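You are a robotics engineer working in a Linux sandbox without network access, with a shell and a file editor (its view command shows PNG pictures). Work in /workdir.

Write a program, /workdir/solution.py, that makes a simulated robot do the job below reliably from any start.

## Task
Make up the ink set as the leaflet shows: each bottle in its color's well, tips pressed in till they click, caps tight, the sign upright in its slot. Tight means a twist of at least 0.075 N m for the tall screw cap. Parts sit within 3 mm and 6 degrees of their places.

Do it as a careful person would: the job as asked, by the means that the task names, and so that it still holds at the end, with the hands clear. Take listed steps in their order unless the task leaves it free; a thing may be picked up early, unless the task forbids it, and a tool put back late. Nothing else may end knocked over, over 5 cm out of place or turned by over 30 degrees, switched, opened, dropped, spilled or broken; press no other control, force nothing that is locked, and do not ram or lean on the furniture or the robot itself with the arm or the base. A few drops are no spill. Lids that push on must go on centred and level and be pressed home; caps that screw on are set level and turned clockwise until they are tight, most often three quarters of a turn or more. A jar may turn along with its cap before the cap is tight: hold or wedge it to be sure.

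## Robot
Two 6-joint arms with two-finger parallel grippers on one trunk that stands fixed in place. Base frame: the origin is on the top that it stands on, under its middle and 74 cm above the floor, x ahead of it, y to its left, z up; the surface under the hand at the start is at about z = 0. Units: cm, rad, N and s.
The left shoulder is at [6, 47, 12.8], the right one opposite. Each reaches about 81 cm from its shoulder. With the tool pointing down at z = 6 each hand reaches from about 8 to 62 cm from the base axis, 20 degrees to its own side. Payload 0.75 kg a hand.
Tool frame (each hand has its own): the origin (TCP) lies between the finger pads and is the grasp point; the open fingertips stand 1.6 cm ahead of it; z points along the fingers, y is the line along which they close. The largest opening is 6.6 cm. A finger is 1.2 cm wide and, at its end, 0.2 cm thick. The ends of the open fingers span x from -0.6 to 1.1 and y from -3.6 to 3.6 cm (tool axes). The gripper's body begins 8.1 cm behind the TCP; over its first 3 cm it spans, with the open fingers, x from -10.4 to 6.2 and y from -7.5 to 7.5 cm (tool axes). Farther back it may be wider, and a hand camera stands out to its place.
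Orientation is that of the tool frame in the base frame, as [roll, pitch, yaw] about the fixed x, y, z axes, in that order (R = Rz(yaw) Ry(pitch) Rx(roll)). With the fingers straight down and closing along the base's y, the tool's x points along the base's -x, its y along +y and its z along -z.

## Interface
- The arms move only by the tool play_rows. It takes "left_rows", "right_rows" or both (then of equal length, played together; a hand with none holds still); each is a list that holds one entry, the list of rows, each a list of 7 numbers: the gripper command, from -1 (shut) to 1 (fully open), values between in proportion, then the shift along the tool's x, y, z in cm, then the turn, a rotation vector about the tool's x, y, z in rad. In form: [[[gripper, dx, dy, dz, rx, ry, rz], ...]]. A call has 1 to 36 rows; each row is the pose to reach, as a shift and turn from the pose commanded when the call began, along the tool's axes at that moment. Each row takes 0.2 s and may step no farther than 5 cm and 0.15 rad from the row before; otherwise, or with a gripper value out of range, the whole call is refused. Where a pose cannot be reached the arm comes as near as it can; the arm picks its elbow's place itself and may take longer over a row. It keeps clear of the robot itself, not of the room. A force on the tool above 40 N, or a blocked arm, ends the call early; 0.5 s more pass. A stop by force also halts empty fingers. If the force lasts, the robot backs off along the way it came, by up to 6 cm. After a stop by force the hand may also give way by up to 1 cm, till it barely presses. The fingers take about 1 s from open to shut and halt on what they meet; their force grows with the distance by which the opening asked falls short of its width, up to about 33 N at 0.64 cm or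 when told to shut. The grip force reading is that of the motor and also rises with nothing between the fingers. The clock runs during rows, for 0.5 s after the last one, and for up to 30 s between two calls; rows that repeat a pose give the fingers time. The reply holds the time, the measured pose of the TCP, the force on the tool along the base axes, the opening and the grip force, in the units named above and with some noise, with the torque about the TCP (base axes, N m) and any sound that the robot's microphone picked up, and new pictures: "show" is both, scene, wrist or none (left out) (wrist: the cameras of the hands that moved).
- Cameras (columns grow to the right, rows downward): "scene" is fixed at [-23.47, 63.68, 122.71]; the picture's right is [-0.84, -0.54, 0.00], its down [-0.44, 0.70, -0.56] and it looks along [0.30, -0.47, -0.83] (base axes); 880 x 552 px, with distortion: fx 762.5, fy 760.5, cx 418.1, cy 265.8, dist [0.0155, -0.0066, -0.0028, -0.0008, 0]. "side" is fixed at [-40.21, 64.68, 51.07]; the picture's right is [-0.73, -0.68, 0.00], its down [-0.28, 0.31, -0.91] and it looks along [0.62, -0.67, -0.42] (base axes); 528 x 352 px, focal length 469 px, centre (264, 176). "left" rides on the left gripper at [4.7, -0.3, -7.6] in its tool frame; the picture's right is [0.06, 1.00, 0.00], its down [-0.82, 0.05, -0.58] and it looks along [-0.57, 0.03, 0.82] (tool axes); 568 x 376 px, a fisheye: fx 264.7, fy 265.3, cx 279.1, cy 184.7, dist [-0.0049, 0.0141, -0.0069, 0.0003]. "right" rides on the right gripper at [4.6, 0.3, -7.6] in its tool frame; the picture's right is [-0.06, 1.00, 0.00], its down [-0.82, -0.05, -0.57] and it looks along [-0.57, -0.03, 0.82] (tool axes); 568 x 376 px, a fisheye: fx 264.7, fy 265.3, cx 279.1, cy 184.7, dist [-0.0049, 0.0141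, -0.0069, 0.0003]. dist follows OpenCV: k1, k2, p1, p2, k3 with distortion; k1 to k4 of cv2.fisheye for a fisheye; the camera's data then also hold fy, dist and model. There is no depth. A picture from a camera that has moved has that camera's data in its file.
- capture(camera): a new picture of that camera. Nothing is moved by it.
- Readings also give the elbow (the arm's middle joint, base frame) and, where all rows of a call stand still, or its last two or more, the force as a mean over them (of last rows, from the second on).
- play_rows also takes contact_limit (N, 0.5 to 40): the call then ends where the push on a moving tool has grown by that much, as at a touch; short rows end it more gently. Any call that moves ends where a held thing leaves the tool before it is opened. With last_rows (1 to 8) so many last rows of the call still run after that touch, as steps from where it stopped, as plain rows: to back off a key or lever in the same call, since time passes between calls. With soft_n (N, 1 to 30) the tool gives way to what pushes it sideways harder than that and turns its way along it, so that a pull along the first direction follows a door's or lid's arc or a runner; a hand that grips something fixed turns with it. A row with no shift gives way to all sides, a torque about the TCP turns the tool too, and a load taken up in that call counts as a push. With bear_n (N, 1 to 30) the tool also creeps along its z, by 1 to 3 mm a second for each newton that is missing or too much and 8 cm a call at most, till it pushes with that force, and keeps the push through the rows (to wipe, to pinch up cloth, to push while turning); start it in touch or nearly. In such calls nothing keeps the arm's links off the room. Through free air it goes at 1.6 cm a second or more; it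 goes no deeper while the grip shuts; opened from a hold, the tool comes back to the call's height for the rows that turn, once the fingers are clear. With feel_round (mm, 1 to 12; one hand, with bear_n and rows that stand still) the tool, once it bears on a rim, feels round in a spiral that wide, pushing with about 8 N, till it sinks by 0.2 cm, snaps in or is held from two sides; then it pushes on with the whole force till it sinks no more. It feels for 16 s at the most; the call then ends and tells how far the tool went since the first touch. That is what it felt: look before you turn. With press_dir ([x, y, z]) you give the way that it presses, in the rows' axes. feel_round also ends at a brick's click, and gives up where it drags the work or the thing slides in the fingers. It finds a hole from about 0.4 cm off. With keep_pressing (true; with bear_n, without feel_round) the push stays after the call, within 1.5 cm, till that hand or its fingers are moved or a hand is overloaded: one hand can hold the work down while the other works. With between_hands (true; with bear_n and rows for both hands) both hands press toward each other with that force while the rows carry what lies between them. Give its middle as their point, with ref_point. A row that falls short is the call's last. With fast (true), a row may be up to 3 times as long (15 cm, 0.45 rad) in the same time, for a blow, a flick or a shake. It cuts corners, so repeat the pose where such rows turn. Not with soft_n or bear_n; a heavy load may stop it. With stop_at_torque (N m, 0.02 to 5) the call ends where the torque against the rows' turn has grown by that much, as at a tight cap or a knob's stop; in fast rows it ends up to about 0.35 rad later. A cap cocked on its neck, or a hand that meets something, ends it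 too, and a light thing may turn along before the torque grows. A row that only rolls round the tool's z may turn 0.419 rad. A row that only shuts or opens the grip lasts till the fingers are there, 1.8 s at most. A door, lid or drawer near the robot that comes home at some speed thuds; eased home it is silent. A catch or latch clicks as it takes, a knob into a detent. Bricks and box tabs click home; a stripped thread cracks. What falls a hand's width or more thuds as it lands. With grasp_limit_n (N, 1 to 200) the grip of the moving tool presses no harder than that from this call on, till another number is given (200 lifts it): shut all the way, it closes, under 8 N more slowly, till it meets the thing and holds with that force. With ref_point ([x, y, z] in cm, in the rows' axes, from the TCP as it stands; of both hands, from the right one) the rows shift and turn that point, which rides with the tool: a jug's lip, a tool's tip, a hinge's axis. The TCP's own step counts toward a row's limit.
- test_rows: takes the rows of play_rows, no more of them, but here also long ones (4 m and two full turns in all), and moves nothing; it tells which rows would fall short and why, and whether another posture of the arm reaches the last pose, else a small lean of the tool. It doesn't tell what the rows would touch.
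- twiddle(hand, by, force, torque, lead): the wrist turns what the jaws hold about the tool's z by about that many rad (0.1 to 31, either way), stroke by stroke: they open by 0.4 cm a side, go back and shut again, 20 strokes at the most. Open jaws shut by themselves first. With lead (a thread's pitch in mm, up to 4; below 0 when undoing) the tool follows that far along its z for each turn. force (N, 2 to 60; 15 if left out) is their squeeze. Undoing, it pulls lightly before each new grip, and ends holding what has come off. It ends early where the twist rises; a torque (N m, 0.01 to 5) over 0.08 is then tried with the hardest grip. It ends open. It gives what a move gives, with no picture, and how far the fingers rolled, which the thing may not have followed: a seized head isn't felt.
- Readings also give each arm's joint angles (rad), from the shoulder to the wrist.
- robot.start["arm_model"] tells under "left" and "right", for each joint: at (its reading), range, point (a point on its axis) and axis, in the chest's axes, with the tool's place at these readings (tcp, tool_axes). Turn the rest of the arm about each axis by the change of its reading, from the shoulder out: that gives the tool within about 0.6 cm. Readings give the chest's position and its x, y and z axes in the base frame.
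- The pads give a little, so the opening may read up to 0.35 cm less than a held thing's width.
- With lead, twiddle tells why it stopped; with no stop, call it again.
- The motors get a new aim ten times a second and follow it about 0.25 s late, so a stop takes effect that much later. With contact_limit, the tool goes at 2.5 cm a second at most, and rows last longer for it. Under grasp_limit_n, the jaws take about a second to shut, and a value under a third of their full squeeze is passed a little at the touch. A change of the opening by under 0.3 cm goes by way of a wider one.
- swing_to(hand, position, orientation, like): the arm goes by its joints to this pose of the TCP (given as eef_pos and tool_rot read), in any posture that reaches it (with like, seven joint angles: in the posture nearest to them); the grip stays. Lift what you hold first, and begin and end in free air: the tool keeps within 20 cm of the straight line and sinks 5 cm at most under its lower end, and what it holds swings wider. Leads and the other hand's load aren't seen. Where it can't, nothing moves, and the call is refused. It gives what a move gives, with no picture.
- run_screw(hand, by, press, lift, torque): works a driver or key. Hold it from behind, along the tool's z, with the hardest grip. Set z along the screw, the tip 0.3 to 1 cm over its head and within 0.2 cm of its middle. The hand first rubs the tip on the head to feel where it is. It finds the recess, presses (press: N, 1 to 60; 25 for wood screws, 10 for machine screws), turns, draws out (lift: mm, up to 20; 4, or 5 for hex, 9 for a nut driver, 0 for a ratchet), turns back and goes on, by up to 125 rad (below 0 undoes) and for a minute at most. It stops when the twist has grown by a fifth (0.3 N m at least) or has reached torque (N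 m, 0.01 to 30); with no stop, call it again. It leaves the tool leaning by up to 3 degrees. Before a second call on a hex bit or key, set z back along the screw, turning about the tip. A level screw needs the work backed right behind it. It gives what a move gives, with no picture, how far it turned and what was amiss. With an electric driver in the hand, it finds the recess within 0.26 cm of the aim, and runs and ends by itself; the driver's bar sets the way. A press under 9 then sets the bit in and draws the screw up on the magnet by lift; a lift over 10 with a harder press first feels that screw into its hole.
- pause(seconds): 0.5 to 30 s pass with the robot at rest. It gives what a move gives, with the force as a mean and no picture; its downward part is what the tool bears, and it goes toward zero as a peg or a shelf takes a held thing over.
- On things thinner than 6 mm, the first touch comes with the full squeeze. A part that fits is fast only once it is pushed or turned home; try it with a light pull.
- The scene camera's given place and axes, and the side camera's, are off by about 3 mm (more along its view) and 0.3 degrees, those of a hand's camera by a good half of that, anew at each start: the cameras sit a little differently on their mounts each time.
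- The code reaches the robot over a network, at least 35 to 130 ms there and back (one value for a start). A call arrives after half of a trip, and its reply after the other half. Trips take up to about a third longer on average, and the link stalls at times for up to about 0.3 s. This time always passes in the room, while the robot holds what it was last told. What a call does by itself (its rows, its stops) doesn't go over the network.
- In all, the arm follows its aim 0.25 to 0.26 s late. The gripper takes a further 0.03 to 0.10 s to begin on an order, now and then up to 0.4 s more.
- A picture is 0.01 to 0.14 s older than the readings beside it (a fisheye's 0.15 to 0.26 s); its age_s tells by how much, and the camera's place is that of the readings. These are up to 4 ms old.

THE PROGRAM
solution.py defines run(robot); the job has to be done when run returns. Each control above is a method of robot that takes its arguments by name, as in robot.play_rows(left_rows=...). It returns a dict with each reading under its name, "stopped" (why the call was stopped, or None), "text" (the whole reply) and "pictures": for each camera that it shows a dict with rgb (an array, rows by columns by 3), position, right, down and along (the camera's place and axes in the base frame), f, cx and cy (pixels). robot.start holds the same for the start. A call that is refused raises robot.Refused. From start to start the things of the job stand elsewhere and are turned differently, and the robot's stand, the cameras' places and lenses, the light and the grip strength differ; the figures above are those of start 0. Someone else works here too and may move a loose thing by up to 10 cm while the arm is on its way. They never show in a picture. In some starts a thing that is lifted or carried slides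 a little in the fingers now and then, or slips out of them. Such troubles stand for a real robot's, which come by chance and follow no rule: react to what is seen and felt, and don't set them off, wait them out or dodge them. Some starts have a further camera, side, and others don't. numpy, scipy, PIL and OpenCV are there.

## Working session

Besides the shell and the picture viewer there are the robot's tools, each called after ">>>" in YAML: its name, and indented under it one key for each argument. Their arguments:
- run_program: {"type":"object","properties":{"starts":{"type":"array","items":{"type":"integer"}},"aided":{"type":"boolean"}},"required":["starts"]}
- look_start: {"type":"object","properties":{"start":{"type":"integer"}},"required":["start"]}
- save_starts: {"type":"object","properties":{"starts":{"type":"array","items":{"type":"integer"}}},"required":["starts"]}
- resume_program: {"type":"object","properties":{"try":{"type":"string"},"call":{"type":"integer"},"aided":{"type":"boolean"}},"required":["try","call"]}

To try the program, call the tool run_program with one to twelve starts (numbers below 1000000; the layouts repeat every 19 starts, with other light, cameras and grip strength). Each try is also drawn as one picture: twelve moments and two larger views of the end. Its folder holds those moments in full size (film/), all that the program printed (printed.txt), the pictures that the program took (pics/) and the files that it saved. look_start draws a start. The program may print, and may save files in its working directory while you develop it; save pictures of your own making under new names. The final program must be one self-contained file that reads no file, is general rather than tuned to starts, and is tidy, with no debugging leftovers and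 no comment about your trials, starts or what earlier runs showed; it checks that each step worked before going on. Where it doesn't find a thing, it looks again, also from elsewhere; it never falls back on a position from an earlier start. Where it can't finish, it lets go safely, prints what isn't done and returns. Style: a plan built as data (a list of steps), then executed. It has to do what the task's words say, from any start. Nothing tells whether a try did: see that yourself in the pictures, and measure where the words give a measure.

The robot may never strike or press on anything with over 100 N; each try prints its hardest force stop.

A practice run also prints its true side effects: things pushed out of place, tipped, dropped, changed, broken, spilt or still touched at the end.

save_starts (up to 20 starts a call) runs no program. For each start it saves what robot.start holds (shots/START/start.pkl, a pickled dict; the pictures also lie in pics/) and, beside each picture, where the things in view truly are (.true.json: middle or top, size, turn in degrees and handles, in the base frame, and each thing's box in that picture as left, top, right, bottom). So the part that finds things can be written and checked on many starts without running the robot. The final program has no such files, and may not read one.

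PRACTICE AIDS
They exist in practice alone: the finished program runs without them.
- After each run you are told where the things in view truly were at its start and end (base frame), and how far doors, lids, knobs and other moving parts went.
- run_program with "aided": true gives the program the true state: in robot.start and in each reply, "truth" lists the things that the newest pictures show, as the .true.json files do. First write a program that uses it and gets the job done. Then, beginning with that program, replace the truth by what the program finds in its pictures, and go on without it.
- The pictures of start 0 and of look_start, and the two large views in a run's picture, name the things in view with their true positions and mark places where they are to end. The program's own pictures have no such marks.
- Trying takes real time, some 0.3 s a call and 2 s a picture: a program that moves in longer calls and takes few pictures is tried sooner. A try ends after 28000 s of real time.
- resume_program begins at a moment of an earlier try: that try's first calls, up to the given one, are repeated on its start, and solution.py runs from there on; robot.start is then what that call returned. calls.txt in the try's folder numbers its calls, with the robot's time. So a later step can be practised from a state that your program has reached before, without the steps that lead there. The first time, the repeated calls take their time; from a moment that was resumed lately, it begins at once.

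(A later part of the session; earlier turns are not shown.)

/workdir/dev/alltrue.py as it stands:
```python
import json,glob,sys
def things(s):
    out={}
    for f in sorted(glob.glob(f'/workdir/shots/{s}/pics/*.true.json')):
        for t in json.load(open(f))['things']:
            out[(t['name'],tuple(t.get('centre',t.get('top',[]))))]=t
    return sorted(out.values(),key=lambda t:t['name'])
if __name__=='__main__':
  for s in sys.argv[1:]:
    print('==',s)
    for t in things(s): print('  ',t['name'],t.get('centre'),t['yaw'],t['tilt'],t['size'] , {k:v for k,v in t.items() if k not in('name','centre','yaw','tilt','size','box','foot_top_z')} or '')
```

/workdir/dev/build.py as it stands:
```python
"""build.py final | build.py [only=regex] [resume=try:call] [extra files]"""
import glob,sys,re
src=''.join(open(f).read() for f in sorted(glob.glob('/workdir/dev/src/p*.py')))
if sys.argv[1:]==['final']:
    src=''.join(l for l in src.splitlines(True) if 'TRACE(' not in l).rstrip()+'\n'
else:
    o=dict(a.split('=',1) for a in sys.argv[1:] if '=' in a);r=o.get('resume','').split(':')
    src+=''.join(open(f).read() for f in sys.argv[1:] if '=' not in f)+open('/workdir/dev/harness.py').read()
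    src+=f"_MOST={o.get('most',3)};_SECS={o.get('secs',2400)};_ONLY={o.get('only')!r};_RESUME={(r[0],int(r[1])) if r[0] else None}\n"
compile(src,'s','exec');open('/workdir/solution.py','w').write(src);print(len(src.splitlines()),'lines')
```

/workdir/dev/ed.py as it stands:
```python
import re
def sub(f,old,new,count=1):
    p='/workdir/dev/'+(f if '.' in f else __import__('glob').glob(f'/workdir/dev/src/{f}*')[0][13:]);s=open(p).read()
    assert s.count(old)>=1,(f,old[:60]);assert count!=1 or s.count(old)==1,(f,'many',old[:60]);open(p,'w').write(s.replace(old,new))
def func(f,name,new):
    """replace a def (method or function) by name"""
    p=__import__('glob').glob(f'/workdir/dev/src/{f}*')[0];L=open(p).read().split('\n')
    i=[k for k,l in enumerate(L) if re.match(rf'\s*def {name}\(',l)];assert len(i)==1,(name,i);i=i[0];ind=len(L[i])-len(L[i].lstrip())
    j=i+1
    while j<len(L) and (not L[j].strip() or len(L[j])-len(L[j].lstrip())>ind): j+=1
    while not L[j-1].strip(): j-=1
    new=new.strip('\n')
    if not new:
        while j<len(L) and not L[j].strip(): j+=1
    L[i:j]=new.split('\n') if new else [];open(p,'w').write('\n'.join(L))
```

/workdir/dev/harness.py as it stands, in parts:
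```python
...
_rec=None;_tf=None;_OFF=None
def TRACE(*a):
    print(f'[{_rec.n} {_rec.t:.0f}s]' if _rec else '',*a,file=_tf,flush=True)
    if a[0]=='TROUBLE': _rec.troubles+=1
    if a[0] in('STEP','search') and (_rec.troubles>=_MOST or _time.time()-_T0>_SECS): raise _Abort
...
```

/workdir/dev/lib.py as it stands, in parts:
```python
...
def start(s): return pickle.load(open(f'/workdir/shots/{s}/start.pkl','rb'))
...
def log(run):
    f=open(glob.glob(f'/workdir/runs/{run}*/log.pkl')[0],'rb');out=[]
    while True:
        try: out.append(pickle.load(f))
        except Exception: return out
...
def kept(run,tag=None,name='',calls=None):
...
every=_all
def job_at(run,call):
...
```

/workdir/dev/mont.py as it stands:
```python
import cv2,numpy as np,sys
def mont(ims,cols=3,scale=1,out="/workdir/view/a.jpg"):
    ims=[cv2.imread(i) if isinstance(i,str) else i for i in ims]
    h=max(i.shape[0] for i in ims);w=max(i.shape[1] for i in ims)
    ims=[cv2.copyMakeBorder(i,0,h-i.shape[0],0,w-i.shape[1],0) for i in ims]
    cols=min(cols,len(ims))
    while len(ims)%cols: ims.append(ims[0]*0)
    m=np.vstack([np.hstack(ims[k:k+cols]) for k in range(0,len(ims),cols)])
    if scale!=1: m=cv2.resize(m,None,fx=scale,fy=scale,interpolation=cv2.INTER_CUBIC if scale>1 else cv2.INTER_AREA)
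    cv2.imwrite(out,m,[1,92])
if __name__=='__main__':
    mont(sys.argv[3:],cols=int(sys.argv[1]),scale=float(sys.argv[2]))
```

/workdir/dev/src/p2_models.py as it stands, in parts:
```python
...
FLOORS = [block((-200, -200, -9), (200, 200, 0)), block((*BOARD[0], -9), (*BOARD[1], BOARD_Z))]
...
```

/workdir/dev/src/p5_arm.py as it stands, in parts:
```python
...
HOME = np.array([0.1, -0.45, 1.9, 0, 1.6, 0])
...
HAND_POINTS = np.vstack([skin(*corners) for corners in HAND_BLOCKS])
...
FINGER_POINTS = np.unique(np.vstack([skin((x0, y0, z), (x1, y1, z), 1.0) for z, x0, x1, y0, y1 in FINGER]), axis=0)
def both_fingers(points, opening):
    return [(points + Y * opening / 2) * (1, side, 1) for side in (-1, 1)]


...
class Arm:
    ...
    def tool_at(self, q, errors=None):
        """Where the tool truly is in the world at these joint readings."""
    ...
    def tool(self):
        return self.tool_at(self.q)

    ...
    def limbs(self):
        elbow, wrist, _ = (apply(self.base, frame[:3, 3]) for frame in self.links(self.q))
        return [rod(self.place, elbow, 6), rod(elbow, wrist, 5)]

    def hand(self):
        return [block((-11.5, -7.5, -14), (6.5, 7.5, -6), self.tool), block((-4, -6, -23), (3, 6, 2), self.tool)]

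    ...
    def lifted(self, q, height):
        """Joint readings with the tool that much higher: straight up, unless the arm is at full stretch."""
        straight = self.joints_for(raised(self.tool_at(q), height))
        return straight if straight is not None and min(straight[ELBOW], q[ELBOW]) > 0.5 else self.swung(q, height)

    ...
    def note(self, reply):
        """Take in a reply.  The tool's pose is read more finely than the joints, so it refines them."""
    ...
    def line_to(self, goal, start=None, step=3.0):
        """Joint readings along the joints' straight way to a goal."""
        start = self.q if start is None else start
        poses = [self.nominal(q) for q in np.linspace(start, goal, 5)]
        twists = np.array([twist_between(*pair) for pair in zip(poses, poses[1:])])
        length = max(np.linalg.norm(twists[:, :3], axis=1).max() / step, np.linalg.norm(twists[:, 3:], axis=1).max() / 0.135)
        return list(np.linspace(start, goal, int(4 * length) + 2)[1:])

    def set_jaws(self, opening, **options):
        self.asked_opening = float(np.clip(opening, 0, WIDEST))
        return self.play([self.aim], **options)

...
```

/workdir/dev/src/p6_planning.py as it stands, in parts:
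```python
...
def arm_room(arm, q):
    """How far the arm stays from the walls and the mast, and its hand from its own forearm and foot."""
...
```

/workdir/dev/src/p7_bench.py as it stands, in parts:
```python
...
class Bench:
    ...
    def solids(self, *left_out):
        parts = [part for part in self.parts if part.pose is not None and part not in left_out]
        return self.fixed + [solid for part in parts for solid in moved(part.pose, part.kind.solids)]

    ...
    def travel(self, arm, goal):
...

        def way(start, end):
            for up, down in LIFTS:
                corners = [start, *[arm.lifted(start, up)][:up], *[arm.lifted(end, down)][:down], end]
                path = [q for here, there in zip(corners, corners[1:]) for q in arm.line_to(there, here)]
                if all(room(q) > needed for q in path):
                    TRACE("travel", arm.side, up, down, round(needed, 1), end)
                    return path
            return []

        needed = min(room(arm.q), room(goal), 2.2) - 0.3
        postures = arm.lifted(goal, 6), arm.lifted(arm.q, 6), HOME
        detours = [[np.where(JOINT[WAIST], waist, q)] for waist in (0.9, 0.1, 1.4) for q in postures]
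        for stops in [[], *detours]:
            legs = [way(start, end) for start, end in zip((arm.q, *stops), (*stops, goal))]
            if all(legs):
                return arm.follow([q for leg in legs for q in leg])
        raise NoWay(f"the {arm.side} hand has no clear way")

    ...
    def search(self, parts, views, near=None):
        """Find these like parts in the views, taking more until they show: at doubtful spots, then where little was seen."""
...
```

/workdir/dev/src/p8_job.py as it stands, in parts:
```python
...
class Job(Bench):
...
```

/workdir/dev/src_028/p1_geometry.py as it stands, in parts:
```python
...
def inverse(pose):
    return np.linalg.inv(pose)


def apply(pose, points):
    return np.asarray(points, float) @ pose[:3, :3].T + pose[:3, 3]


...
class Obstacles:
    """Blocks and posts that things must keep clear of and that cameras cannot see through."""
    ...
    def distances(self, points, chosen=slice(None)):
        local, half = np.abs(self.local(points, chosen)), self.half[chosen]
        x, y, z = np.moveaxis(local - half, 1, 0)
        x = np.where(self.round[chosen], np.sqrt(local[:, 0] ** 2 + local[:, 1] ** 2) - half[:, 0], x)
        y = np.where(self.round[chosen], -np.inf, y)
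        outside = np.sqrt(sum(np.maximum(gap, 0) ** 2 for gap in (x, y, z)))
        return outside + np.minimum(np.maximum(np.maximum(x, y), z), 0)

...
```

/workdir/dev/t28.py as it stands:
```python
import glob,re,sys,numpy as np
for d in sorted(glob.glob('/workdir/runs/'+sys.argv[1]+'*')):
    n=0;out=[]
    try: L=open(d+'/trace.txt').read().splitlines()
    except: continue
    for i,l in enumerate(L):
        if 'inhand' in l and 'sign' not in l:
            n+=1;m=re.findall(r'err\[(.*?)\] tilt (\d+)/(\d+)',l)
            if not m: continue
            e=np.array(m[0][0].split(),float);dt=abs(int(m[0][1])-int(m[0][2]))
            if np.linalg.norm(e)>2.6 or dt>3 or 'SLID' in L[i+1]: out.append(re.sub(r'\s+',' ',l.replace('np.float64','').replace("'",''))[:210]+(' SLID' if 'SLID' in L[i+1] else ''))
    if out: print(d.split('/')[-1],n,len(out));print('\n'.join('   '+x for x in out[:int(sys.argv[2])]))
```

>>> run_program:
  starts: [109,110,111,112,120,123,108,113]
  aided: true

```text
start 109: the program ran to its end; ended at 1441 s after 854 calls; force stops 0; side effects: none; picture: runs/036_start109/film.png
truly, at the start (base frame, cm): square red bottle middle [13.5, 23.8, 4.3], turned -17.0 degrees; square orange bottle middle [8.3, 13.2, 4.3], turned -29.0 degrees; square yellow bottle middle [34.7, 28.3, 4.3], turned 108.0 degrees; square green bottle middle [24.8, 40.1, 1.4], turned -38.0 degrees; square blue bottle middle [18.0, 36.0, 4.3], turned -82.0 degrees; square purple bottle middle [8.9, 7.1, 4.3], turned -14.0 degrees; rainbow sign middle [38.7, 5.0, 7.5], turned -90.0 degrees; dropper tip middle [14.5, 14.7, 2.8], turned 152.0 degrees; tall screw cap middle [25.0, -24.7, 3.3], turned 127.0 degrees; dropper tip middle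 [28.0, -32.4, 1.6], turned -57.0 degrees; tall screw cap middle [44.1, -18.9, 2.1], turned -174.0 degrees; dropper tip middle [13.2, -6.3, 2.8], turned 43.0 degrees; tall screw cap middle [32.1, -10.0, 3.3], turned 68.0 degrees; dropper tip middle [38.3, 12.0, 2.8], turned -123.0 degrees; tall screw cap middle [21.8, -29.1, 2.1], turned -178.0 degrees; dropper tip middle [38.4, -3.0, 2.8], turned -101.0 degrees
truly, at the end (base frame, cm): square red bottle middle [21.0, 12.0, 6.3], turned -1.0 degrees; square orange bottle middle [21.0, 5.0, 6.3], turned 179.0 degrees; square yellow bottle middle [21.0, -2.0, 6.3], turned 88.0 degrees; square green bottle middle [27.8, 12.0, 6.3], turned 178.0 degrees; square blue bottle middle [27.8, 5.0, 6.3], turned 178.0 degrees; square purple bottle middle [27.8, -2.0, 6.3], turned -1.0 degrees; rainbow sign middle [32.2, 5.1, 9.5], turned -90.0 degrees; dropper tip middle [27.8, 12.0, 10.3], turned 82.0 degrees; tall screw cap middle [27.8, 5.0, 10.3], turned 147.0 degrees; dropper tip middle [21.0, -2.0, 10.3], turned 1.0 degrees; tall screw cap middle [21.0, 12.0, 10.3], turned -178.0 degrees; dropper tip middle [21.0, 5.0, 10.3], turned 90.0 degrees; tall screw cap middle [27.8, 12.0, 10.3], turned 110.0 degrees; dropper tip middle [21.0, 12.0, 10.3], turned -30.0 degrees; tall screw cap middle [27.8, -2.0, 10.3], turned -157.0 degrees; dropper tip middle [27.8, 5.0, 10.3], turned -85.0 degrees
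real 1820 cpu 151 calls 854

start 110: the program ran to its end; ended at 1341 s after 875 calls; force stops 0; side effects: none; picture: runs/036_start110/film.png
truly, at the start (base frame, cm): square red bottle middle [43.6, 35.6, 3.1], turned 146.0 degrees; square orange bottle middle [34.2, 23.9, 4.3], turned -164.0 degrees; square yellow bottle middle [51.6, 30.1, 4.3], turned -139.0 degrees; square green bottle middle [48.2, 17.1, 4.3], turned 91.0 degrees; square blue bottle middle [48.5, 9.5, 4.3], turned 115.0 degrees; square purple bottle middle [19.8, 14.5, 4.3], turned -146.0 degrees; rainbow sign middle [48.7, 0.0, 7.5], turned -90.0 degrees; dropper tip middle [31.2, -28.6, 2.8], turned -114.0 degrees; tall screw cap middle [49.4, -19.1, 3.3], turned -155.0 degrees; dropper tip middle [44.8, -36.0, 1.6], turned 176.0 degrees; tall screw cap middle [34.2, -15.8, 3.3], turned 61.0 degrees; dropper tip middle [24.1, 1.2, 2.8], turned -143.0 degrees; tall screw cap middle [13.7, -25.3, 2.1], turned -129.0 degrees; dropper tip middle [36.0, -36.6, 1.6], turned 57.0 degrees; tall screw cap middle [18.7, -36.0, 2.1], turned 142.0 degrees; dropper tip middle [24.0, 9.4, 2.8], turned 164.0 degrees
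truly, at the end (base frame, cm): square red bottle middle [31.0, 7.1, 6.3], turned 88.0 degrees; square orange bottle middle [31.0, 0.1, 6.3], turned 178.0 degrees; square yellow bottle middle [31.0, -6.9, 6.3], turned 178.0 degrees; square green bottle middle [37.8, 7.1, 6.3], turned -2.0 degrees; square blue bottle middle [37.8, 0.1, 6.3], turned 89.0 degrees; square purple bottle middle [37.8, -6.9, 6.3], turned -92.0 degrees; rainbow sign middle [42.0, 0.0, 9.5], turned -90.0 degrees; dropper tip middle [31.0, 0.1, 10.3], turned -26.0 degrees; tall screw cap middle [37.8, 0.1, 10.3], turned -135.0 degrees; tall screw cap middle [37.8, 7.1, 10.3], turned 35.0 degrees; tall screw cap middle [31.0, 0.1, 10.3], turned 178.0 degrees; tall screw cap middle [37.8, -6.9, 10.3], turned 162.0 degrees; tall screw cap middle [31.0, -6.9, 10.3], turned -87.0 degrees; tall screw cap middle [31.0, 7.1, 10.3], turned -28.0 degrees
real 1648 cpu 112 calls 875

start 111: the program ran to its end; ended at 1521 s after 902 calls; force stops 0; side effects: none; picture: runs/036_start111/film.png
truly, at the start (base frame, cm): square red bottle middle [36.7, 20.2, 4.3], turned 28.0 degrees; square orange bottle middle [16.0, -1.7, 4.3], turned -37.0 degrees; square yellow bottle middle [26.3, 28.2, 4.3], turned 10.0 degrees; square green bottle middle [15.9, 13.7, 4.3], turned 50.0 degrees; square blue bottle middle [49.5, 30.6, 3.1], turned 104.0 degrees; square purple bottle middle [20.3, 40.6, 3.1], turned 103.0 degrees; rainbow sign middle [43.7, 5.0, 7.5], turned -90.0 degrees; dropper tip middle [31.2, -29.0, 1.6], turned 7.0 degrees; tall screw cap middle [10.6, -19.7, 2.1], turned -137.0 degrees; dropper tip middle [32.9, -9.5, 2.8], turned 167.0 degrees; tall screw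 cap middle [22.3, -29.8, 2.1], turned -97.0 degrees; dropper tip middle [24.7, -9.0, 2.8], turned -58.0 degrees; tall screw cap middle [29.7, -18.4, 3.3], turned -46.0 degrees; dropper tip middle [41.2, 5.8, 2.8], turned -115.0 degrees; tall screw cap middle [46.6, -25.1, 3.3], turned 16.0 degrees; dropper tip middle [40.5, -26.4, 2.8], turned -21.0 degrees
truly, at the end (base frame, cm): square red bottle middle [26.0, 12.0, 6.3], turned -91.0 degrees; square orange bottle middle [26.0, 5.0, 6.3], turned -92.0 degrees; square yellow bottle middle [26.0, -2.0, 6.3], turned -91.0 degrees; square green bottle middle [32.8, 12.0, 6.3], turned -2.0 degrees; square blue bottle middle [32.8, 5.0, 6.3], turned -92.0 degrees; square purple bottle middle [32.8, -1.9, 6.3], turned -90.0 degrees; rainbow sign middle [37.0, 5.0, 9.5], turned -90.0 degrees; dropper tip middle [26.0, -2.0, 10.3], turned 95.0 degrees; tall screw cap middle [32.8, 5.0, 10.3], turned -8.0 degrees; tall screw cap middle [32.8, -1.9, 10.3], turned -74.0 degrees; tall screw cap middle [26.0, 12.0, 10.3], turned 20.0 degrees; dropper tip middle [32.8, 5.0, 10.3], turned -1.0 degrees; tall screw cap middle [26.0, 5.0, 10.3], turned 60.0 degrees; dropper tip middle [32.8, -1.9, 10.3], turned 23.0 degrees; tall screw cap middle [32.8, 12.0, 10.3], turned -81.0 degrees; dropper tip middle [26.0, 5.0, 10.3], turned -46.0 degrees
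blue cap tight: the cap is not as it was
sign in its slot: the right hand has no clear way
real 1908 cpu 143 calls 902

start 112: the program ran to its end; ended at 1334 s after 750 calls; force stops 0; side effects: none; picture: runs/036_start112/film.png
truly, at the start (base frame, cm): square red bottle middle [38.1, 29.2, 4.3], turned 149.0 degrees; square orange bottle middle [18.5, 27.7, 4.3], turned -153.0 degrees; square yellow bottle middle [35.7, 24.5, 4.3], turned 4.0 degrees; square green bottle middle [8.6, 16.6, 4.3], turned 129.0 degrees; square blue bottle middle [23.6, -8.4, 4.3], turned -91.0 degrees; square purple bottle middle [27.7, 41.5, 1.4], turned -176.0 degrees; rainbow sign middle [38.7, 5.0, 7.5], turned -90.0 degrees; dropper tip middle [12.7, -5.3, 2.8], turned -119.0 degrees; tall screw cap middle [23.7, 21.5, 3.3], turned -9.0 degrees; dropper tip middle [10.4, -13.2, 2.8], turned 37.0 degrees; tall screw cap middle [11.9, -19.3, 3.3], turned 10.0 degrees; dropper tip middle [6.7, -23.1, 1.6], turned -144.0 degrees; tall screw cap middle [38.0, -16.6, 3.3], turned 61.0 degrees; dropper tip middle [36.9, -7.7, 2.8], turned -55.0 degrees; tall screw cap middle [40.4, -26.4, 3.3], turned 6.0 degrees; dropper tip middle [6.3, -11.8, 1.6], turned -23.0 degrees
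truly, at the end (base frame, cm): square red bottle middle [21.0, 12.1, 6.3], turned -1.0 degrees; square orange bottle middle [20.9, 5.1, 6.3], turned 179.0 degrees; square yellow bottle middle [20.9, -1.9, 6.3], turned -91.0 degrees; square green bottle middle [27.8, 12.1, 6.3], turned 88.0 degrees; square blue bottle middle [27.7, 5.1, 6.3], turned -91.0 degrees; square purple bottle middle [27.7, -1.9, 6.3], turned 88.0 degrees; rainbow sign middle [32.0, 5.0, 9.5], turned -90.0 degrees; dropper tip middle [27.8, 12.0, 10.4], turned -50.0 degrees; tall screw cap middle [27.8, 12.1, 10.3], turned -79.0 degrees; dropper tip middle [21.0, 5.1, 10.3], turned 39.0 degrees; tall screw cap middle [27.7, 5.1, 10.3], turned 8.0 degrees; dropper tip middle [27.7, -1.9, 10.3], turned -100.0 degrees; tall screw cap middle [21.0, 12.1, 10.3], turned 140.0 degrees; dropper tip middle [21.0, 12.1, 10.3], turned -78.0 degrees; tall screw cap middle [27.7, -1.9, 10.3], turned 49.0 degrees; dropper tip middle [27.7, 5.1, 10.3], turned 20.0 degrees
real 1619 cpu 116 calls 750

start 120: the program ran to its end; ended at 1310 s after 852 calls; force stops 0; side effects: none; picture: runs/036_start120/film.png
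truly, at the start (base frame, cm): square red bottle middle [40.1, 34.5, 4.3], turned 178.0 degrees; square orange bottle middle [24.4, 20.6, 4.3], turned -38.0 degrees; square yellow bottle middle [32.8, 24.3, 4.3], turned 111.0 degrees; square green bottle middle [47.4, 15.1, 4.3], turned -165.0 degrees; square blue bottle middle [23.0, 14.8, 4.3], turned 70.0 degrees; square purple bottle middle [49.2, 40.2, 3.1], turned -52.0 degrees; rainbow sign middle [48.7, 5.0, 7.5], turned -90.0 degrees; dropper tip middle [46.2, 1.0, 2.8], turned 106.0 degrees; tall screw cap middle [41.6, -14.4, 3.3], turned 100.0 degrees; dropper tip middle [24.4, -13.5, 2.8], turned -109.0 degrees; tall screw cap middle [23.3, 3.6, 3.3], turned 87.0 degrees; dropper tip middle [42.4, -26.0, 2.8], turned -105.0 degrees; tall screw cap middle [17.5, -29.7, 1.2], turned 163.0 degrees; dropper tip middle [33.6, -11.3, 2.8], turned -111.0 degrees; tall screw cap middle [48.0, -2.8, 3.3], turned -101.0 degrees; dropper tip middle [47.2, -21.8, 2.8], turned 75.0 degrees
truly, at the end (base frame, cm): square red bottle middle [30.9, 12.0, 6.3], turned 89.0 degrees; square orange bottle middle [31.0, 5.1, 6.3], turned -90.0 degrees; square yellow bottle middle [31.0, -1.9, 6.3], turned 89.0 degrees; square green bottle middle [37.7, 12.1, 6.3], turned 178.0 degrees; square blue bottle middle [37.8, 5.1, 6.3], turned 89.0 degrees; square purple bottle middle [37.8, -1.9, 6.3], turned -91.0 degrees; rainbow sign middle [42.2, 5.1, 9.5], turned -90.0 degrees; tall screw cap middle [37.8, -1.9, 10.3], turned 99.0 degrees; tall screw cap middle [37.7, 12.1, 10.3], turned -140.0 degrees; tall screw cap middle [31.0, -1.9, 10.3], turned -68.0 degrees; tall screw cap middle [30.9, 12.0, 10.3], turned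 -123.0 degrees; tall screw cap middle [37.8, 5.1, 10.3], turned -153.0 degrees; tall screw cap middle [31.0, 5.1, 10.3], turned 106.0 degrees
real 1695 cpu 109 calls 852

start 123: the program ran to its end; ended at 1239 s after 776 calls; force stops 0; side effects: none; picture: runs/036_start123/film.png
truly, at the start (base frame, cm): square red bottle middle [14.3, 25.5, 4.3], turned -105.0 degrees; square orange bottle middle [16.1, 19.9, 4.3], turned -122.0 degrees; square yellow bottle middle [14.7, 10.9, 4.3], turned 162.0 degrees; square green bottle middle [17.3, 2.7, 4.3], turned -6.0 degrees; square blue bottle middle [21.6, 26.7, 4.3], turned 175.0 degrees; square purple bottle middle [35.9, 34.4, 3.1], turned -178.0 degrees; rainbow sign middle [43.7, 0.0, 7.5], turned -90.0 degrees; dropper tip middle [13.9, -29.8, 2.8], turned 129.0 degrees; tall screw cap middle [17.9, -34.5, 2.1], turned 128.0 degrees; dropper tip middle [25.8, -13.2, 2.8], turned -96.0 degrees; tall screw cap middle [29.2, -33.9, 2.1], turned 43.0 degrees; dropper tip middle [45.1, -33.9, 1.6], turned 156.0 degrees; tall screw cap middle [40.5, -36.4, 2.1], turned 23.0 degrees; dropper tip middle [15.1, -20.6, 2.8], turned -88.0 degrees; tall screw cap middle [26.0, -25.9, 3.3], turned 167.0 degrees; dropper tip middle [34.0, -36.2, 0.7], turned 2.0 degrees
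truly, at the end (base frame, cm): square red bottle middle [26.0, 7.0, 6.3], turned -92.0 degrees; square orange bottle middle [26.0, 0.0, 6.3], turned 179.0 degrees; square yellow bottle middle [26.0, -7.0, 6.3], turned 178.0 degrees; square green bottle middle [32.8, 7.0, 6.3], turned -2.0 degrees; square blue bottle middle [32.8, 0.0, 6.3], turned 178.0 degrees; square purple bottle middle [32.8, -7.0, 6.3], turned 89.0 degrees; rainbow sign middle [37.0, 0.0, 9.5], turned -90.0 degrees; dropper tip middle [32.8, 0.0, 10.3], turned -98.0 degrees; tall screw cap middle [32.8, 7.0, 10.3], turned -167.0 degrees; dropper tip middle [32.8, 7.0, 10.3], turned -121.0 degrees; tall screw cap middle [32.8, -7.0, 10.3], turned 87.0 degrees; dropper tip middle [26.0, 0.0, 10.3], turned -158.0 degrees; tall screw cap middle [26.0, -7.0, 10.3], turned 65.0 degrees; dropper tip middle [26.0, 7.1, 10.3], turned -157.0 degrees; tall screw cap middle [26.0, 0.0, 10.3], turned 167.0 degrees; dropper tip middle [32.8, -7.0, 10.3], turned 154.0 degrees
yellow tip clicked in: the tip was hemmed in
real 1539 cpu 111 calls 776

start 108: the program ran to its end; ended at 1214 s after 710 calls; force stops 0; side effects: none; picture: runs/036_start108/film.png
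truly, at the start (base frame, cm): square red bottle middle [30.9, 38.6, 3.1], turned 164.0 degrees; square orange bottle middle [38.8, 19.0, 4.3], turned -93.0 degrees; square yellow bottle middle [31.5, 29.9, 4.3], turned -139.0 degrees; square green bottle middle [10.4, 25.0, 4.3], turned -113.0 degrees; square blue bottle middle [4.4, 29.9, 1.4], turned -175.0 degrees; square purple bottle middle [19.0, 22.3, 4.3], turned 134.0 degrees; rainbow sign middle [38.7, 5.0, 7.5], turned -90.0 degrees; dropper tip middle [10.3, 17.2, 2.8], turned 155.0 degrees; tall screw cap middle [16.3, -11.5, 3.3], turned -19.0 degrees; dropper tip middle [40.2, -22.5, 2.8], turned -102.0 degrees; tall screw cap middle [39.4, 14.4, 3.3], turned -49.0 degrees; dropper tip middle [34.5, -17.8, 2.8], turned -77.0 degrees; tall screw cap middle [4.5, -17.7, 1.2], turned -90.0 degrees; dropper tip middle [8.4, 10.9, 2.8], turned 21.0 degrees; tall screw cap middle [36.0, -32.2, 2.1], turned -102.0 degrees; dropper tip middle [35.7, -13.4, 2.8], turned 64.0 degrees
truly, at the end (base frame, cm): square red bottle middle [21.0, 12.0, 6.3], turned 88.0 degrees; square orange bottle middle [21.0, 5.0, 6.3], turned 89.0 degrees; square yellow bottle middle [21.0, -2.0, 6.3], turned 178.0 degrees; square green bottle middle [27.8, 12.0, 6.3], turned -92.0 degrees; square blue bottle middle [27.8, 5.0, 6.3], turned 178.0 degrees; square purple bottle middle [27.8, -2.0, 6.3], turned 88.0 degrees; rainbow sign middle [32.0, 5.0, 9.5], turned -90.0 degrees; dropper tip middle [27.8, 12.0, 10.3], turned 176.0 degrees; tall screw cap middle [27.8, 5.0, 10.3], turned 25.0 degrees; dropper tip middle [27.8, -2.0, 10.3], turned -57.0 degrees; tall screw cap middle [27.8, 12.0, 10.3], turned -73.0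 degrees; dropper tip middle [21.0, 5.0, 10.3], turned -28.0 degrees; tall screw cap middle [21.0, 5.0, 10.3], turned 169.0 degrees; dropper tip middle [21.0, 12.0, 10.3], turned 43.0 degrees; tall screw cap middle [21.0, -2.0, 10.3], turned -58.0 degrees; dropper tip middle [27.8, 5.0, 10.3], turned 85.0 degrees
real 1605 cpu 114 calls 710

start 113: the program ran to its end; ended at 1592 s after 908 calls; force stops 0; side effects: none; picture: runs/036_start113/film.png
truly, at the start (base frame, cm): square red bottle middle [9.0, 28.6, 1.4], turned 170.0 degrees; square orange bottle middle [21.3, 36.3, 1.4], turned -99.0 degrees; square yellow bottle middle [6.9, 14.1, 1.4], turned -3.0 degrees; square green bottle middle [20.2, 18.1, 4.3], turned -30.0 degrees; square blue bottle middle [26.1, 34.6, 3.1], turned 164.0 degrees; square purple bottle middle [33.1, 23.3, 4.3], turned -54.0 degrees; rainbow sign middle [43.7, 0.0, 7.5], turned -90.0 degrees; dropper tip middle [40.3, -17.7, 2.8], turned -18.0 degrees; tall screw cap middle [50.3, -29.6, 1.2], turned 90.0 degrees; dropper tip middle [15.9, 6.6, 2.8], turned 35.0 degrees; tall screw cap middle [15.6, -33.9, 2.1], turned 42.0 degrees; dropper tip middle [32.5, -29.7, 2.8], turned -59.0 degrees; tall screw cap middle [43.5, -29.8, 3.3], turned -20.0 degrees; dropper tip middle [44.1, -20.8, 2.8], turned -115.0 degrees; tall screw cap middle [15.8, -9.9, 3.3], turned 95.0 degrees; dropper tip middle [16.5, -1.4, 2.8], turned -30.0 degrees
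truly, at the end (base frame, cm): square red bottle middle [25.9, 7.1, 6.3], turned 178.0 degrees; square orange bottle middle [25.9, 0.1, 6.3], turned -1.0 degrees; square yellow bottle middle [25.9, -6.9, 6.3], turned -2.0 degrees; square green bottle middle [32.7, 7.1, 6.3], turned -92.0 degrees; square blue bottle middle [32.7, 0.1, 6.3], turned 88.0 degrees; square purple bottle middle [32.7, -6.9, 6.3], turned -91.0 degrees; rainbow sign middle [37.1, 0.1, 9.5], turned -90.0 degrees; dropper tip middle [32.7, 0.1, 10.3], turned 4.0 degrees; tall screw cap middle [32.7, 0.1, 10.3], turned 180.0 degrees; dropper tip middle [32.7, 7.1, 10.3], turned 56.0 degrees; tall screw cap middle [32.7, -6.9, 10.3], turned 62.0 degrees; dropper tip middle [25.9, -6.8, 10.3], turned -61.0 degrees; tall screw cap middle [25.9, 0.1, 10.3], turned 24.0 degrees; dropper tip middle [25.9, 0.2, 10.3], turned -94.0 degrees; tall screw cap middle [32.7, 7.1, 10.3], turned 94.0 degrees; tall screw cap middle [25.9, -6.9, 10.3], turned -25.0 degrees
sign in its slot: the sign leans
sign in its slot: the sign leans
real 1836 cpu 178 calls 908
```

```bash
cd /workdir/runs; for r in 036_*; do echo $r; grep "RESULT\|PICK sign\|LOWERED sign\|TROUBLE" $r/trace.txt | cut -c1-110; done; cd ../dev; python t28.py 036 4
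```

```text
036_start108
[672 1136s] PICK sign left tilt -7 cost 2.15 [14.04  0.05  7.39] U -> [7.55 0.   3.22] U
[702 1193s] LOWERED sign [-0.02  0.03  0.  ] [-0.78  2.15 -0.25  0.9   0.57 -0.19]
[709 1209s] RESULT left -0.18 [-0.   -0.62 -0.31]
036_start109
[816 1365s] PICK sign left tilt -7 cost 2.13 [14.08  0.09  7.39] U -> [7.55 0.   3.22] U
[846 1420s] LOWERED sign [-0.02  0.03  0.  ] [-0.71  1.09 -0.34  0.92  0.53 -0.17]
[853 1436s] RESULT left 2.21 [ 2.51  0.82 -0.47]
036_start110
[836 1258s] PICK sign left tilt -30 cost 3.19 [14.08  0.09  7.39] U -> [7.55 0.   3.22] U
[867 1321s] LOWERED sign [-0.02  0.03  0.  ] [-0.8   2.87 -0.39  0.84  0.54 -0.21]
[874 1336s] RESULT left -0.11 [ 0.01 -0.7  -0.27]
036_start111
[509 813s] TROUBLE the cap is not as it was
[727 1206s] PICK sign left tilt -7 cost 2.38 [14.07  0.03  7.42] U -> [7.55 0.   3.22] U
[744 1250s] TROUBLE the right hand has no clear way
[770 1291s] LOWERED sign [-0.03  0.03  0.  ] [-0.58 -0.68 13.9  -0.35  0.03 -0.16]
[785 1312s] LOWERED sign [-0.03  0.02  0.  ] [-1.08 -0.23 12.63  0.26 -0.03 -0.26]
[805 1338s] LOWERED sign [-0.01  0.05  0.  ] [-1.14 -2.52 12.35 -0.5   0.21 -0.22]
[820 1358s] LOWERED sign [-0.06  0.03  0.  ] [-0.98  1.02 10.14  1.34 -0.18  0.01]
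[839 1382s] LOWERED sign [0.01 0.   0.  ] [-0.07  0.27 13.28  0.76 -0.03 -0.35]
[858 1407s] LOWERED sign [-0.04  0.09  0.  ] [-1.73  1.79  2.42  0.59  0.26 -0.32]
[868 1431s] PICK sign left tilt -22 cost 2.5 [14.09  0.08  7.41] U -> [7.55 0.   3.22] U
[894 1500s] LOWERED sign [-0.02  0.03  0.  ] [-0.41  1.84 -0.16  0.67  0.65 -0.01]
[901 1515s] RESULT left 0.21 [ 0.35 -0.71 -0.36]
036_start112
[697 1225s] PICK sign left tilt -7 cost 2.12 [14.08 -0.    7.41] U -> [7.55 0.   3.22] U
[721 1280s] LOWERED sign [-0.02  0.03  0.  ] [-0.46  0.26 11.41  0.31 -0.01 -0.31]
[742 1313s] LOWERED sign [-0.02  0.02  0.  ] [ 0.61  0.32  0.1   0.87  0.75 -0.19]
[749 1328s] RESULT left 0.37 [ 0.52 -0.49 -0.34]
036_start113
[783 1305s] PICK sign right tilt 23 cost 2.67 [14.18 -0.    7.4 ] U -> [7.55 0.   3.22] U
[811 1375s] LOWERED sign [-0.02 -0.03  0.  ] [-0.93 -2.65 -0.28 -1.21  0.18  0.11]
[818 1390s] RESULT right -4.36 [-4.55 -0.38 -0.55]
[818 1390s] TROUBLE the sign leans
[826 1409s] PICK sign right tilt 23 cost 2.77 [7.04 0.1  9.45] U -> [7.55 0.   3.22] U
[856 1475s] LOWERED sign [-0.02 -0.03  0.  ] [ 1.6  -1.56  0.76 -0.97 -0.23  0.42]
[863 1490s] RESULT right -4.34 [-4.6   0.32 -0.53]
[863 1490s] TROUBLE the sign leans
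[871 1508s] PICK sign right tilt 23 cost 2.78 [7.15 0.1  9.44] U -> [7.55 0.   3.22] U
[900 1573s] LOWERED sign [-0.02 -0.03  0.  ] [-0.32 -0.62  1.11 -1.04  0.43 -0.1 ]
[907 1588s] RESULT right 1.82 [ 1.89  0.07 -0.37]
036_start120
[803 1210s] PICK sign left tilt -22 cost 2.71 [14.06 -0.02  7.38] U -> [7.55 0.   3.22] U
[828 1264s] LOWERED sign [-0.03  0.03  0.  ] [-2.87  2.52  5.35  0.21  0.56 -0.13]
[844 1290s] LOWERED sign [-0.03  0.02  0.  ] [ 0.95  2.14 -1.08  1.19  0.33 -0.01]
[851 1305s] RESULT left 1.35 [ 1.74 -0.74 -0.31]
036_start123
[391 589s] TROUBLE the tip was hemmed in
[732 1152s] PICK sign right tilt 23 cost 2.61 [14.05  0.1   7.4 ] U -> [7.55 0.   3.22] U
[768 1220s] LOWERED sign [-0.02 -0.03  0.  ] [-1.01 -1.21 -0.3  -0.77  0.61 -0.12]
[775 1235s] RESULT right -0.23 [-0.23  0.09 -0.32]
036_start109 49 7
   [85 290s] inhand green bottle ((0.61), [-0.58 0.05 0.01 0.01 0.15 0.01]) 15 err[-2. -0.1 1.9] tilt 0/2 err[-2.5 -0.1 1.5] tilt 0/2 
   [357 620s] inhand tip ((0.51), [-0.27 -0.03 -0.18 -0. 0.02 -0. ]) 14 err[-1. -1. 0.1] tilt 2/6 err[-1.3 -0.9 0.1] tilt 2/6 
   [457 766s] inhand tip ((0.52), [-0.67 0.02 0.04 0. -0.05 0. ]) 15 err[-0.6 -1.5 2.2] tilt 0/1 err[-0.4 -0.9 2.1] tilt 0/1 
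   [459 769s] inhand tip ((0.57), [-0.75 0. 0.08 0. -0.07 0. ]) 15 err[-0.3 -2. 2.7] tilt 2/1 err[-0.1 -1.4 2.6] tilt 2/1 
036_start110 51 14
   [182 284s] inhand orange bottle ((0.14), [-0.75 0.02 -0.42 -0.01 0.03 0. ]) ((0.61), [ 0.55 0.03 8.33 0. -0.44 -0. ]) 18 err[ 0.2 0.3 10.3] tilt 0/1 err[ 0.2 -0.5 10.7] tilt 0/1  SLID
   [184 287s] inhand orange bottle ((0.2), [ 0.28 0.01 -0.07 0. 0.01 0. ]) ((0.59), [ 0.47 0.09 9.12 0.01 -0.07 0. ]) 18 err[ 0.2 -0.3 10.1] tilt 1/1 err[ 0.2 -0. 10.2] tilt 1/1  SLID
   [195 298s] inhand orange bottle ((0.21), [ 0.16 -0.02 0.5 0.01 -0.11 -0. ]) ((0.62), [ 0.4 0.14 9.25 0.02 -0.11 -0. ]) 18 err[-0.5 0. 10.9] tilt 1/0 err[-0.5 0.2 10.4] tilt 1/0  SLID
   [248 368s] inhand yellow bottle ((0.56), [ 0.23 0.04 0.12 0.03 0.11 -0.02]) ((0.69), [ 0.55 0.07 -2.31 0.01 -1.75 -0. ]) 18 err[-0.1 -1.7 -2. ] tilt 0/0 err[-0.1 -1.5 -2.2] tilt 0/0 
036_start111 42 7
   [90 220s] inhand red bottle ((0.65), [ 0.29 0.03 1.66 0.01 -0.44 0. ]) 18 err[0.3 0.3 3.7] tilt 0/0 err[0.3 0.8 2. ] tilt 1/0 
   [92 223s] inhand red bottle ((0.64), [ 0.27 0. 1.59 0. -0.45 -0. ]) 18 err[-0.1 0.5 3.3] tilt 2/1 err[-0.1 1. 1.7] tilt 2/1 
   [101 232s] inhand red bottle ((0.63), [ 0.32 -0. 1.56 -0. -0.43 -0. ]) 18 err[-0.1 0.5 3.5] tilt 2/1 err[-0. 1. 1.9] tilt 2/1 
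   [123 267s] inhand blue bottle ((0.53), [ 0.72 0.01 1.5 0.01 -0.1 -0. ]) 17 err[0.2 0. 3.8] tilt 0/0 err[0.2 0.8 2.3] tilt 0/0 
036_start112 39 2
   [120 297s] inhand blue bottle ((0.18), [ 0.33 0. 0.69 -0. -0.06 0. ]) ((0.59), [-0.77 -0.13 4.14 -0.04 -1.8 0.01]) 18 err[-0.5 -0.8 5.5] tilt 0/0 err[-0.5 -1. 4.8] tilt 0/0  SLID
   [122 300s] inhand blue bottle ((0.27), [ 0.39 -0.02 1.37 -0.01 -0.19 0. ]) ((0.62), [-0.53 -0.16 4.48 -0.05 -1.3 0.01]) 18 err[ 0.2 -1.3 5.5] tilt 1/1 err[ 0.2 -1.6 4.1] tilt 1/1  SLID
036_start113 47 5
   [140 334s] inhand blue bottle ((0.51), [ 0.6 -0.05 1.1 -0.02 0.03 0. ]) ((0.57), [ 2.05 -0.01 2.07 -0. 2.15 -0. ]) 18 err[0.1 0.5 4.2] tilt 0/2 err[0.1 1. 3.1] tilt 0/2 
   [142 336s] inhand blue bottle ((0.5), [ 0.67 -0.03 1.07 -0.02 0.17 0. ]) 18 err[-0.1 0.1 3.5] tilt 2/1 err[-0.2 0.7 2.4] tilt 2/1 
   [282 521s] inhand yellow bottle ((0.7), [-1.29 0. 0.04 -0. 0.21 0. ]) 15 err[-0.3 0.4 3.3] tilt 0/1 err[-1.4 0.4 2.5] tilt 1/1 
   [284 524s] inhand yellow bottle ((0.46), [-0.66 -0.01 -0.5 -0. 0.04 -0. ]) ((0.53), [-2.81 0. -1.68 -0. -1.69 -0. ]) 15 err[0.3 0. 3.3] tilt 1/1 err[-0.6 0. 3.3] tilt 1/1 
036_start120 47 4
   [56 179s] inhand tip ((0.58), [-0.25 -0.02 0.01 -0. 0.02 0. ]) ((0.68), [-2.06 0.09 3.07 0. -4.59 -0. ]) 16 err[-0.4 0.2 -2.8] tilt 2/2 err[-0.6 0.1 -2.7] tilt 2/2 
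   [339 505s] inhand tip ((0.41), [-0.12 -0.01 -0.16 -0. 0.01 0. ]) ((0.62), [-2.11 -0.17 3.64 -0.02 -4.45 0.01]) 15 err[-1.1 -0.8 0.7] tilt 0/1 err[-1.1 -0.8 0.9] tilt 0/1  SLID
   [519 754s] inhand cap ((0.57), [ 0.33 0.03 0.36 -0. -0.01 -0. ]) ((0.83), [-1.53 -0.01 2.34 -0. -0.67 0. ]) 13 err[-1. -3. 1.] tilt 0/0 err[-1.1 -3.1 0.6] tilt 0/0  SLID
   [521 756s] inhand cap ((0.66), [ 0.45 0.02 0.32 -0. -0. 0. ]) ((0.77), [-0.98 -0.05 1.8 -0. -0.96 0. ]) 13 err[-1.1 -2.8 1.7] tilt 1/1 err[-1.2 -3. 1.2] tilt 1/1 
```

```bash
cd /workdir/dev; W=150 ./tr 036_start111 735 758 'follow|settle|push'
```

```text
[735 1220s] travel left 0 0 1.9 [0.91 0.52 0.92 0.06 1.6 2.49]
[737 1222s] view left 86 0.38 [-0.02 -0. -0.01 0. 0.03 -0.03] [-0.02 -0.01 -0.01 0. 0.03 -0.03]
[737 1222s] tray [0.97 -0.] sum [0.4 -0.34] -0.1
[737 1222s] travel right 0 0 1.9 [0.9 0.62 0.82 -0.74 1.64 1.47]
[737 1222s] travel right 0 0 1.9 [0.9 -0.42 1.68 0.01 1.79 -0.]
[737 1222s] travel right 0 0 1.9 [0.1 -0.42 1.68 0.01 1.79 -0.]
[737 1222s] travel right 0 0 1.9 [0.1 -0.45 1.9 0. 1.6 0.]
[737 1222s] travel right 0 6 1.9 [1.46 0.23 1.64 -0.77 1.02 1.43]
[739 1234s] view right 130 0.86 [0. -0. 0.02 0.09 -0.01 -0.03] [-0. -0. 0.02 0.11 -0.01 -0.03]
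[739 1234s] tray [-0.69 0.51] sum [-0.28 0.17] -0.16
[739 1234s] travel right 6 0 1.9 [0.1 -0.45 1.9 0. 1.6 0.]
[740 1240s] inhand sign (np.float64(0.17), '[-0.6 -0.04 -0.27 0.01 -0.13 0.]') (np.float64(0.61), '[4.06 -0.11 0.74 0.03 0.66 0.02]') 7 err[-1. 3.3 -0
[740 1240s] SLID
[742 1242s] view left 89 0.43 [-0.01 -0.01 -0.01 -0.03 0.02 -0.03] [-0.01 -0.01 -0.01 -0.03 0.02 -0.04]
[742 1242s] tray [0.7 -0.] sum [0.41 0.17] -0.16
[742 1242s] travel right 0 0 1.9 [0.9 0.62 0.9 -0.73 1.58 1.52]
[742 1242s] travel right 0 0 1.9 [0.9 -0.41 1.66 0. 1.79 -0.]
[742 1242s] travel right 0 3 1.9 [1.52 0.63 1.08 -0.74 1.44 1.65]
[744 1250s] view right 123 0.83 [-0. 0.01 0.04 0.06 -0.04 0.] [-0. 0. 0.04 0.07 -0.05 0.]
[744 1250s] tray [-0.47 -0.19] sum [-0.06 -0.02] -0.04
[744 1250s] travel right 0 0 1.9 [0.1 -0.45 1.9 0. 1.6 0.]
[744 1250s] travel right 0 0 1.9 [0.1 -0.45 1.9 0. 1.6 0.]
[744 1250s] travel right 0 0 1.9 [0.1 -0.45 1.9 0. 1.6 0.]
[744 1250s] travel right 0 0 1.9 [0.1 -0.45 1.9 0. 1.6 0.]
[744 1250s] travel right 0 0 1.9 [0.1 -0.45 1.9 0. 1.6 0.]
[744 1250s] TROUBLE the right hand has no clear way
[746 1255s] travel left 0 0 1.9 [0.84 0.63 0.8 -0.01 1.57 2.41]
[748 1257s] view left 65 0.4 [-0. 0.03 0. 0.06 0.03 -0.07] [-0.01 0.03 -0. 0.06 0.03 -0.07]
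[748 1257s] travel right 0 0 1.9 [1.4 0.67 1. -0.74 1.39 1.53]
[750 1259s] view right 90 0.8 [-0.01 -0.01 0.01 -0. 0. -0.04] [-0.01 -0. 0.01 0. 0. -0.04]
[750 1259s] tray [-0.32 0.04] sum [-0.38 0.02] 0.05
[750 1259s] travel right 15 0 1.9 [0.9 -0.41 1.66 -0. 1.79 -0.]
[750 1259s] travel right 0 0 1.9 [0.1 -0.45 1.9 0. 1.6 0.]
[751 1266s] inhand sign (np.float64(0.62), '[3.36 -0.07 0.05 0.03 0.17 0.01]') 6 err[-0.8 2.8 -0.1] tilt 5/6 err[-0.8 -0.3 0.2] tilt 5/6 
[753 1268s] view left 61 0.39 [-0.01 -0.01 0. -0.01 0.03 0.02] [0. -0.01 0.01 -0.01 0.03 0.02]
[753 1268s] travel right 0 0 1.9 [1.07 0.08 1.86 -0.2 0.72 0.44]
[755 1273s] view right 148 0.72 [0. -0.02 0.01 0.01 -0.04 -0.03] [-0. -0.02 0. 0.01 -0.04 -0.03]
[755 1273s] travel right 0 0 1.9 [0.1 -0.45 1.9 0. 1.6 0.]
[756 1277s] inhand sign (np.float64(0.48), '[3.37 -0.27 -0.27 0.07 0.41 -0.01]') 6 err[-0.9 2.5 0.3] tilt 6/7 err[-0.7 -0.3 1.] tilt 7/7 
```

```bash
cd /workdir/dev; cat > t29.py <<'E'
from lib import *
run='036_start111';job=job_at(run,744)
for i,(n,kw,r) in enumerate(every(f'/workdir/runs/{run}/log.pkl')):
    if i==744:
        for a in job.arms: a.note(r)
        break
L,R=job.arms
k=list(kept(run,'inhand','sign',[740]))[0]
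L.part=job.sign;L.held=inverse(k.extra)@k.after;job.sign.pose=L.tool@L.held
print(R.q,R.tool[:3,3],L.tool[:3,3])
S=FLOORS+job.solids()+L.limbs()+L.hand();O=Obstacles(S)
cloud=np.vstack([HAND_POINTS,*both_fingers(FINGER_POINTS,6.6)])
def room(q):
    d=O.distances(apply(R.tool_at(q),cloud));i,j=np.unravel_index(d.argmin(),d.shape)
    return round(arm_room(R,q),1),round(d.min(),1),S[i].pose[:3,3],cloud[j]
print(room(R.q))
for h in (3,6,10,15): print(h,room(R.lifted(R.q,h)))
for q in R.line_to(HOME,R.lifted(R.q,3))[:5]: print(room(q))
E
python t29.py
```

```text
[ 1.513  0.625  1.089 -0.732  1.429  1.652] [-7.01  -0.016 14.647] [ 7.505  1.004 17.57 ]
(np.float64(4.0), np.float64(3.0), array([-3.396, -0.041, 10.32 ]), array([-0.2 , -3.3 ,  1.63]))
3 (np.float64(2.7), np.float64(3.8), array([ 7.29 ,  4.745, 27.173]), array([-11.3,  -2.5,  -8.1]))
6 (np.float64(1.8), np.float64(3.3), array([-37.473,  -5.571,  53.   ]), array([  2.2,  -2.8, -22. ]))
10 (np.float64(1.8), np.float64(3.3), array([-37.473,  -5.571,  53.   ]), array([  2.2,  -2.8, -22. ]))
15 (np.float64(1.7), np.float64(2.7), array([-37.473,  -5.571,  53.   ]), array([  2.2 ,   0.56, -22.  ]))
(np.float64(4.6), np.float64(1.0), array([ 7.29 ,  4.745, 27.173]), array([-11.3,   0. ,  -8.1]))
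(np.float64(5.0), np.float64(-0.3), array([ 7.29 ,  4.745, 27.173]), array([-10.083,   0.   ,  -8.1  ]))
(np.float64(5.0), np.float64(-1.3), array([ 7.29 ,  4.745, 27.173]), array([-7.65,  2.5 , -8.1 ]))
(np.float64(5.0), np.float64(-1.1), array([ 7.29 ,  4.745, 27.173]), array([-2.5,  6.9, -5. ]))
(np.float64(5.0), np.float64(-1.8), array([ 7.29 ,  4.745, 27.173]), array([-2.6,  6.9, -6.2]))
```

```bash
cd /workdir/dev; cp -r src src_036; cat > e24.py <<'E'
from ed import *
sub('p7','''        def way(start, end):
''','''        def way(start, end, needed):
''')
sub('p7','''        needed = min(room(arm.q), room(goal), 2.2) - 0.3
''','''        margins = min(room(arm.q), room(goal), 2.2) - np.array([0.3, 1.2] if goal is HOME else [0.3])
''')
sub('p7','''        for stops in [[], *detours]:
            legs = [way(start, end) for''','''        for margin, stops in itertools.product(margins, [[], *detours]):
            legs = [way(start, end, margin) for''')
E
python e24.py
cat > x_drop.py <<'E'

_tr=Job.travel;_dropped=set();_rng=np.random.default_rng(int(_re.search(r'start(\d+)',_os.getcwd()).group(1)))
_co=carry_out;_goal=[None]
def carry_out(job,step):
    _goal[0]=step.goal;return _co(job,step)
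def _travel(self,arm,goal):
    if arm.part and _goal[0] not in _dropped and arm.part is not self.sign:
        _dropped.add(_goal[0]);f=arm.follow
        def fol(path,rest=1):
            del arm.follow
            k=max(1,int(_rng.uniform(0,1)*len(path)));f(path[:k]);print('DROP',_rec.n,arm.part.name,arm.tool[:3,3]);TRACE('DROP',arm.part.name,arm.tool[:3,3])
            arm.set_jaws(arm.opening+0.8);arm.set_jaws(0)
            if path[k:]: f(path[k:])
        arm.follow=fol
    _tr(self,arm,goal)
Job.travel=_travel
E
python build.py 'only=red|orange|blue' most=30 secs=2400 x_drop.py
```

```text
1922 lines
```

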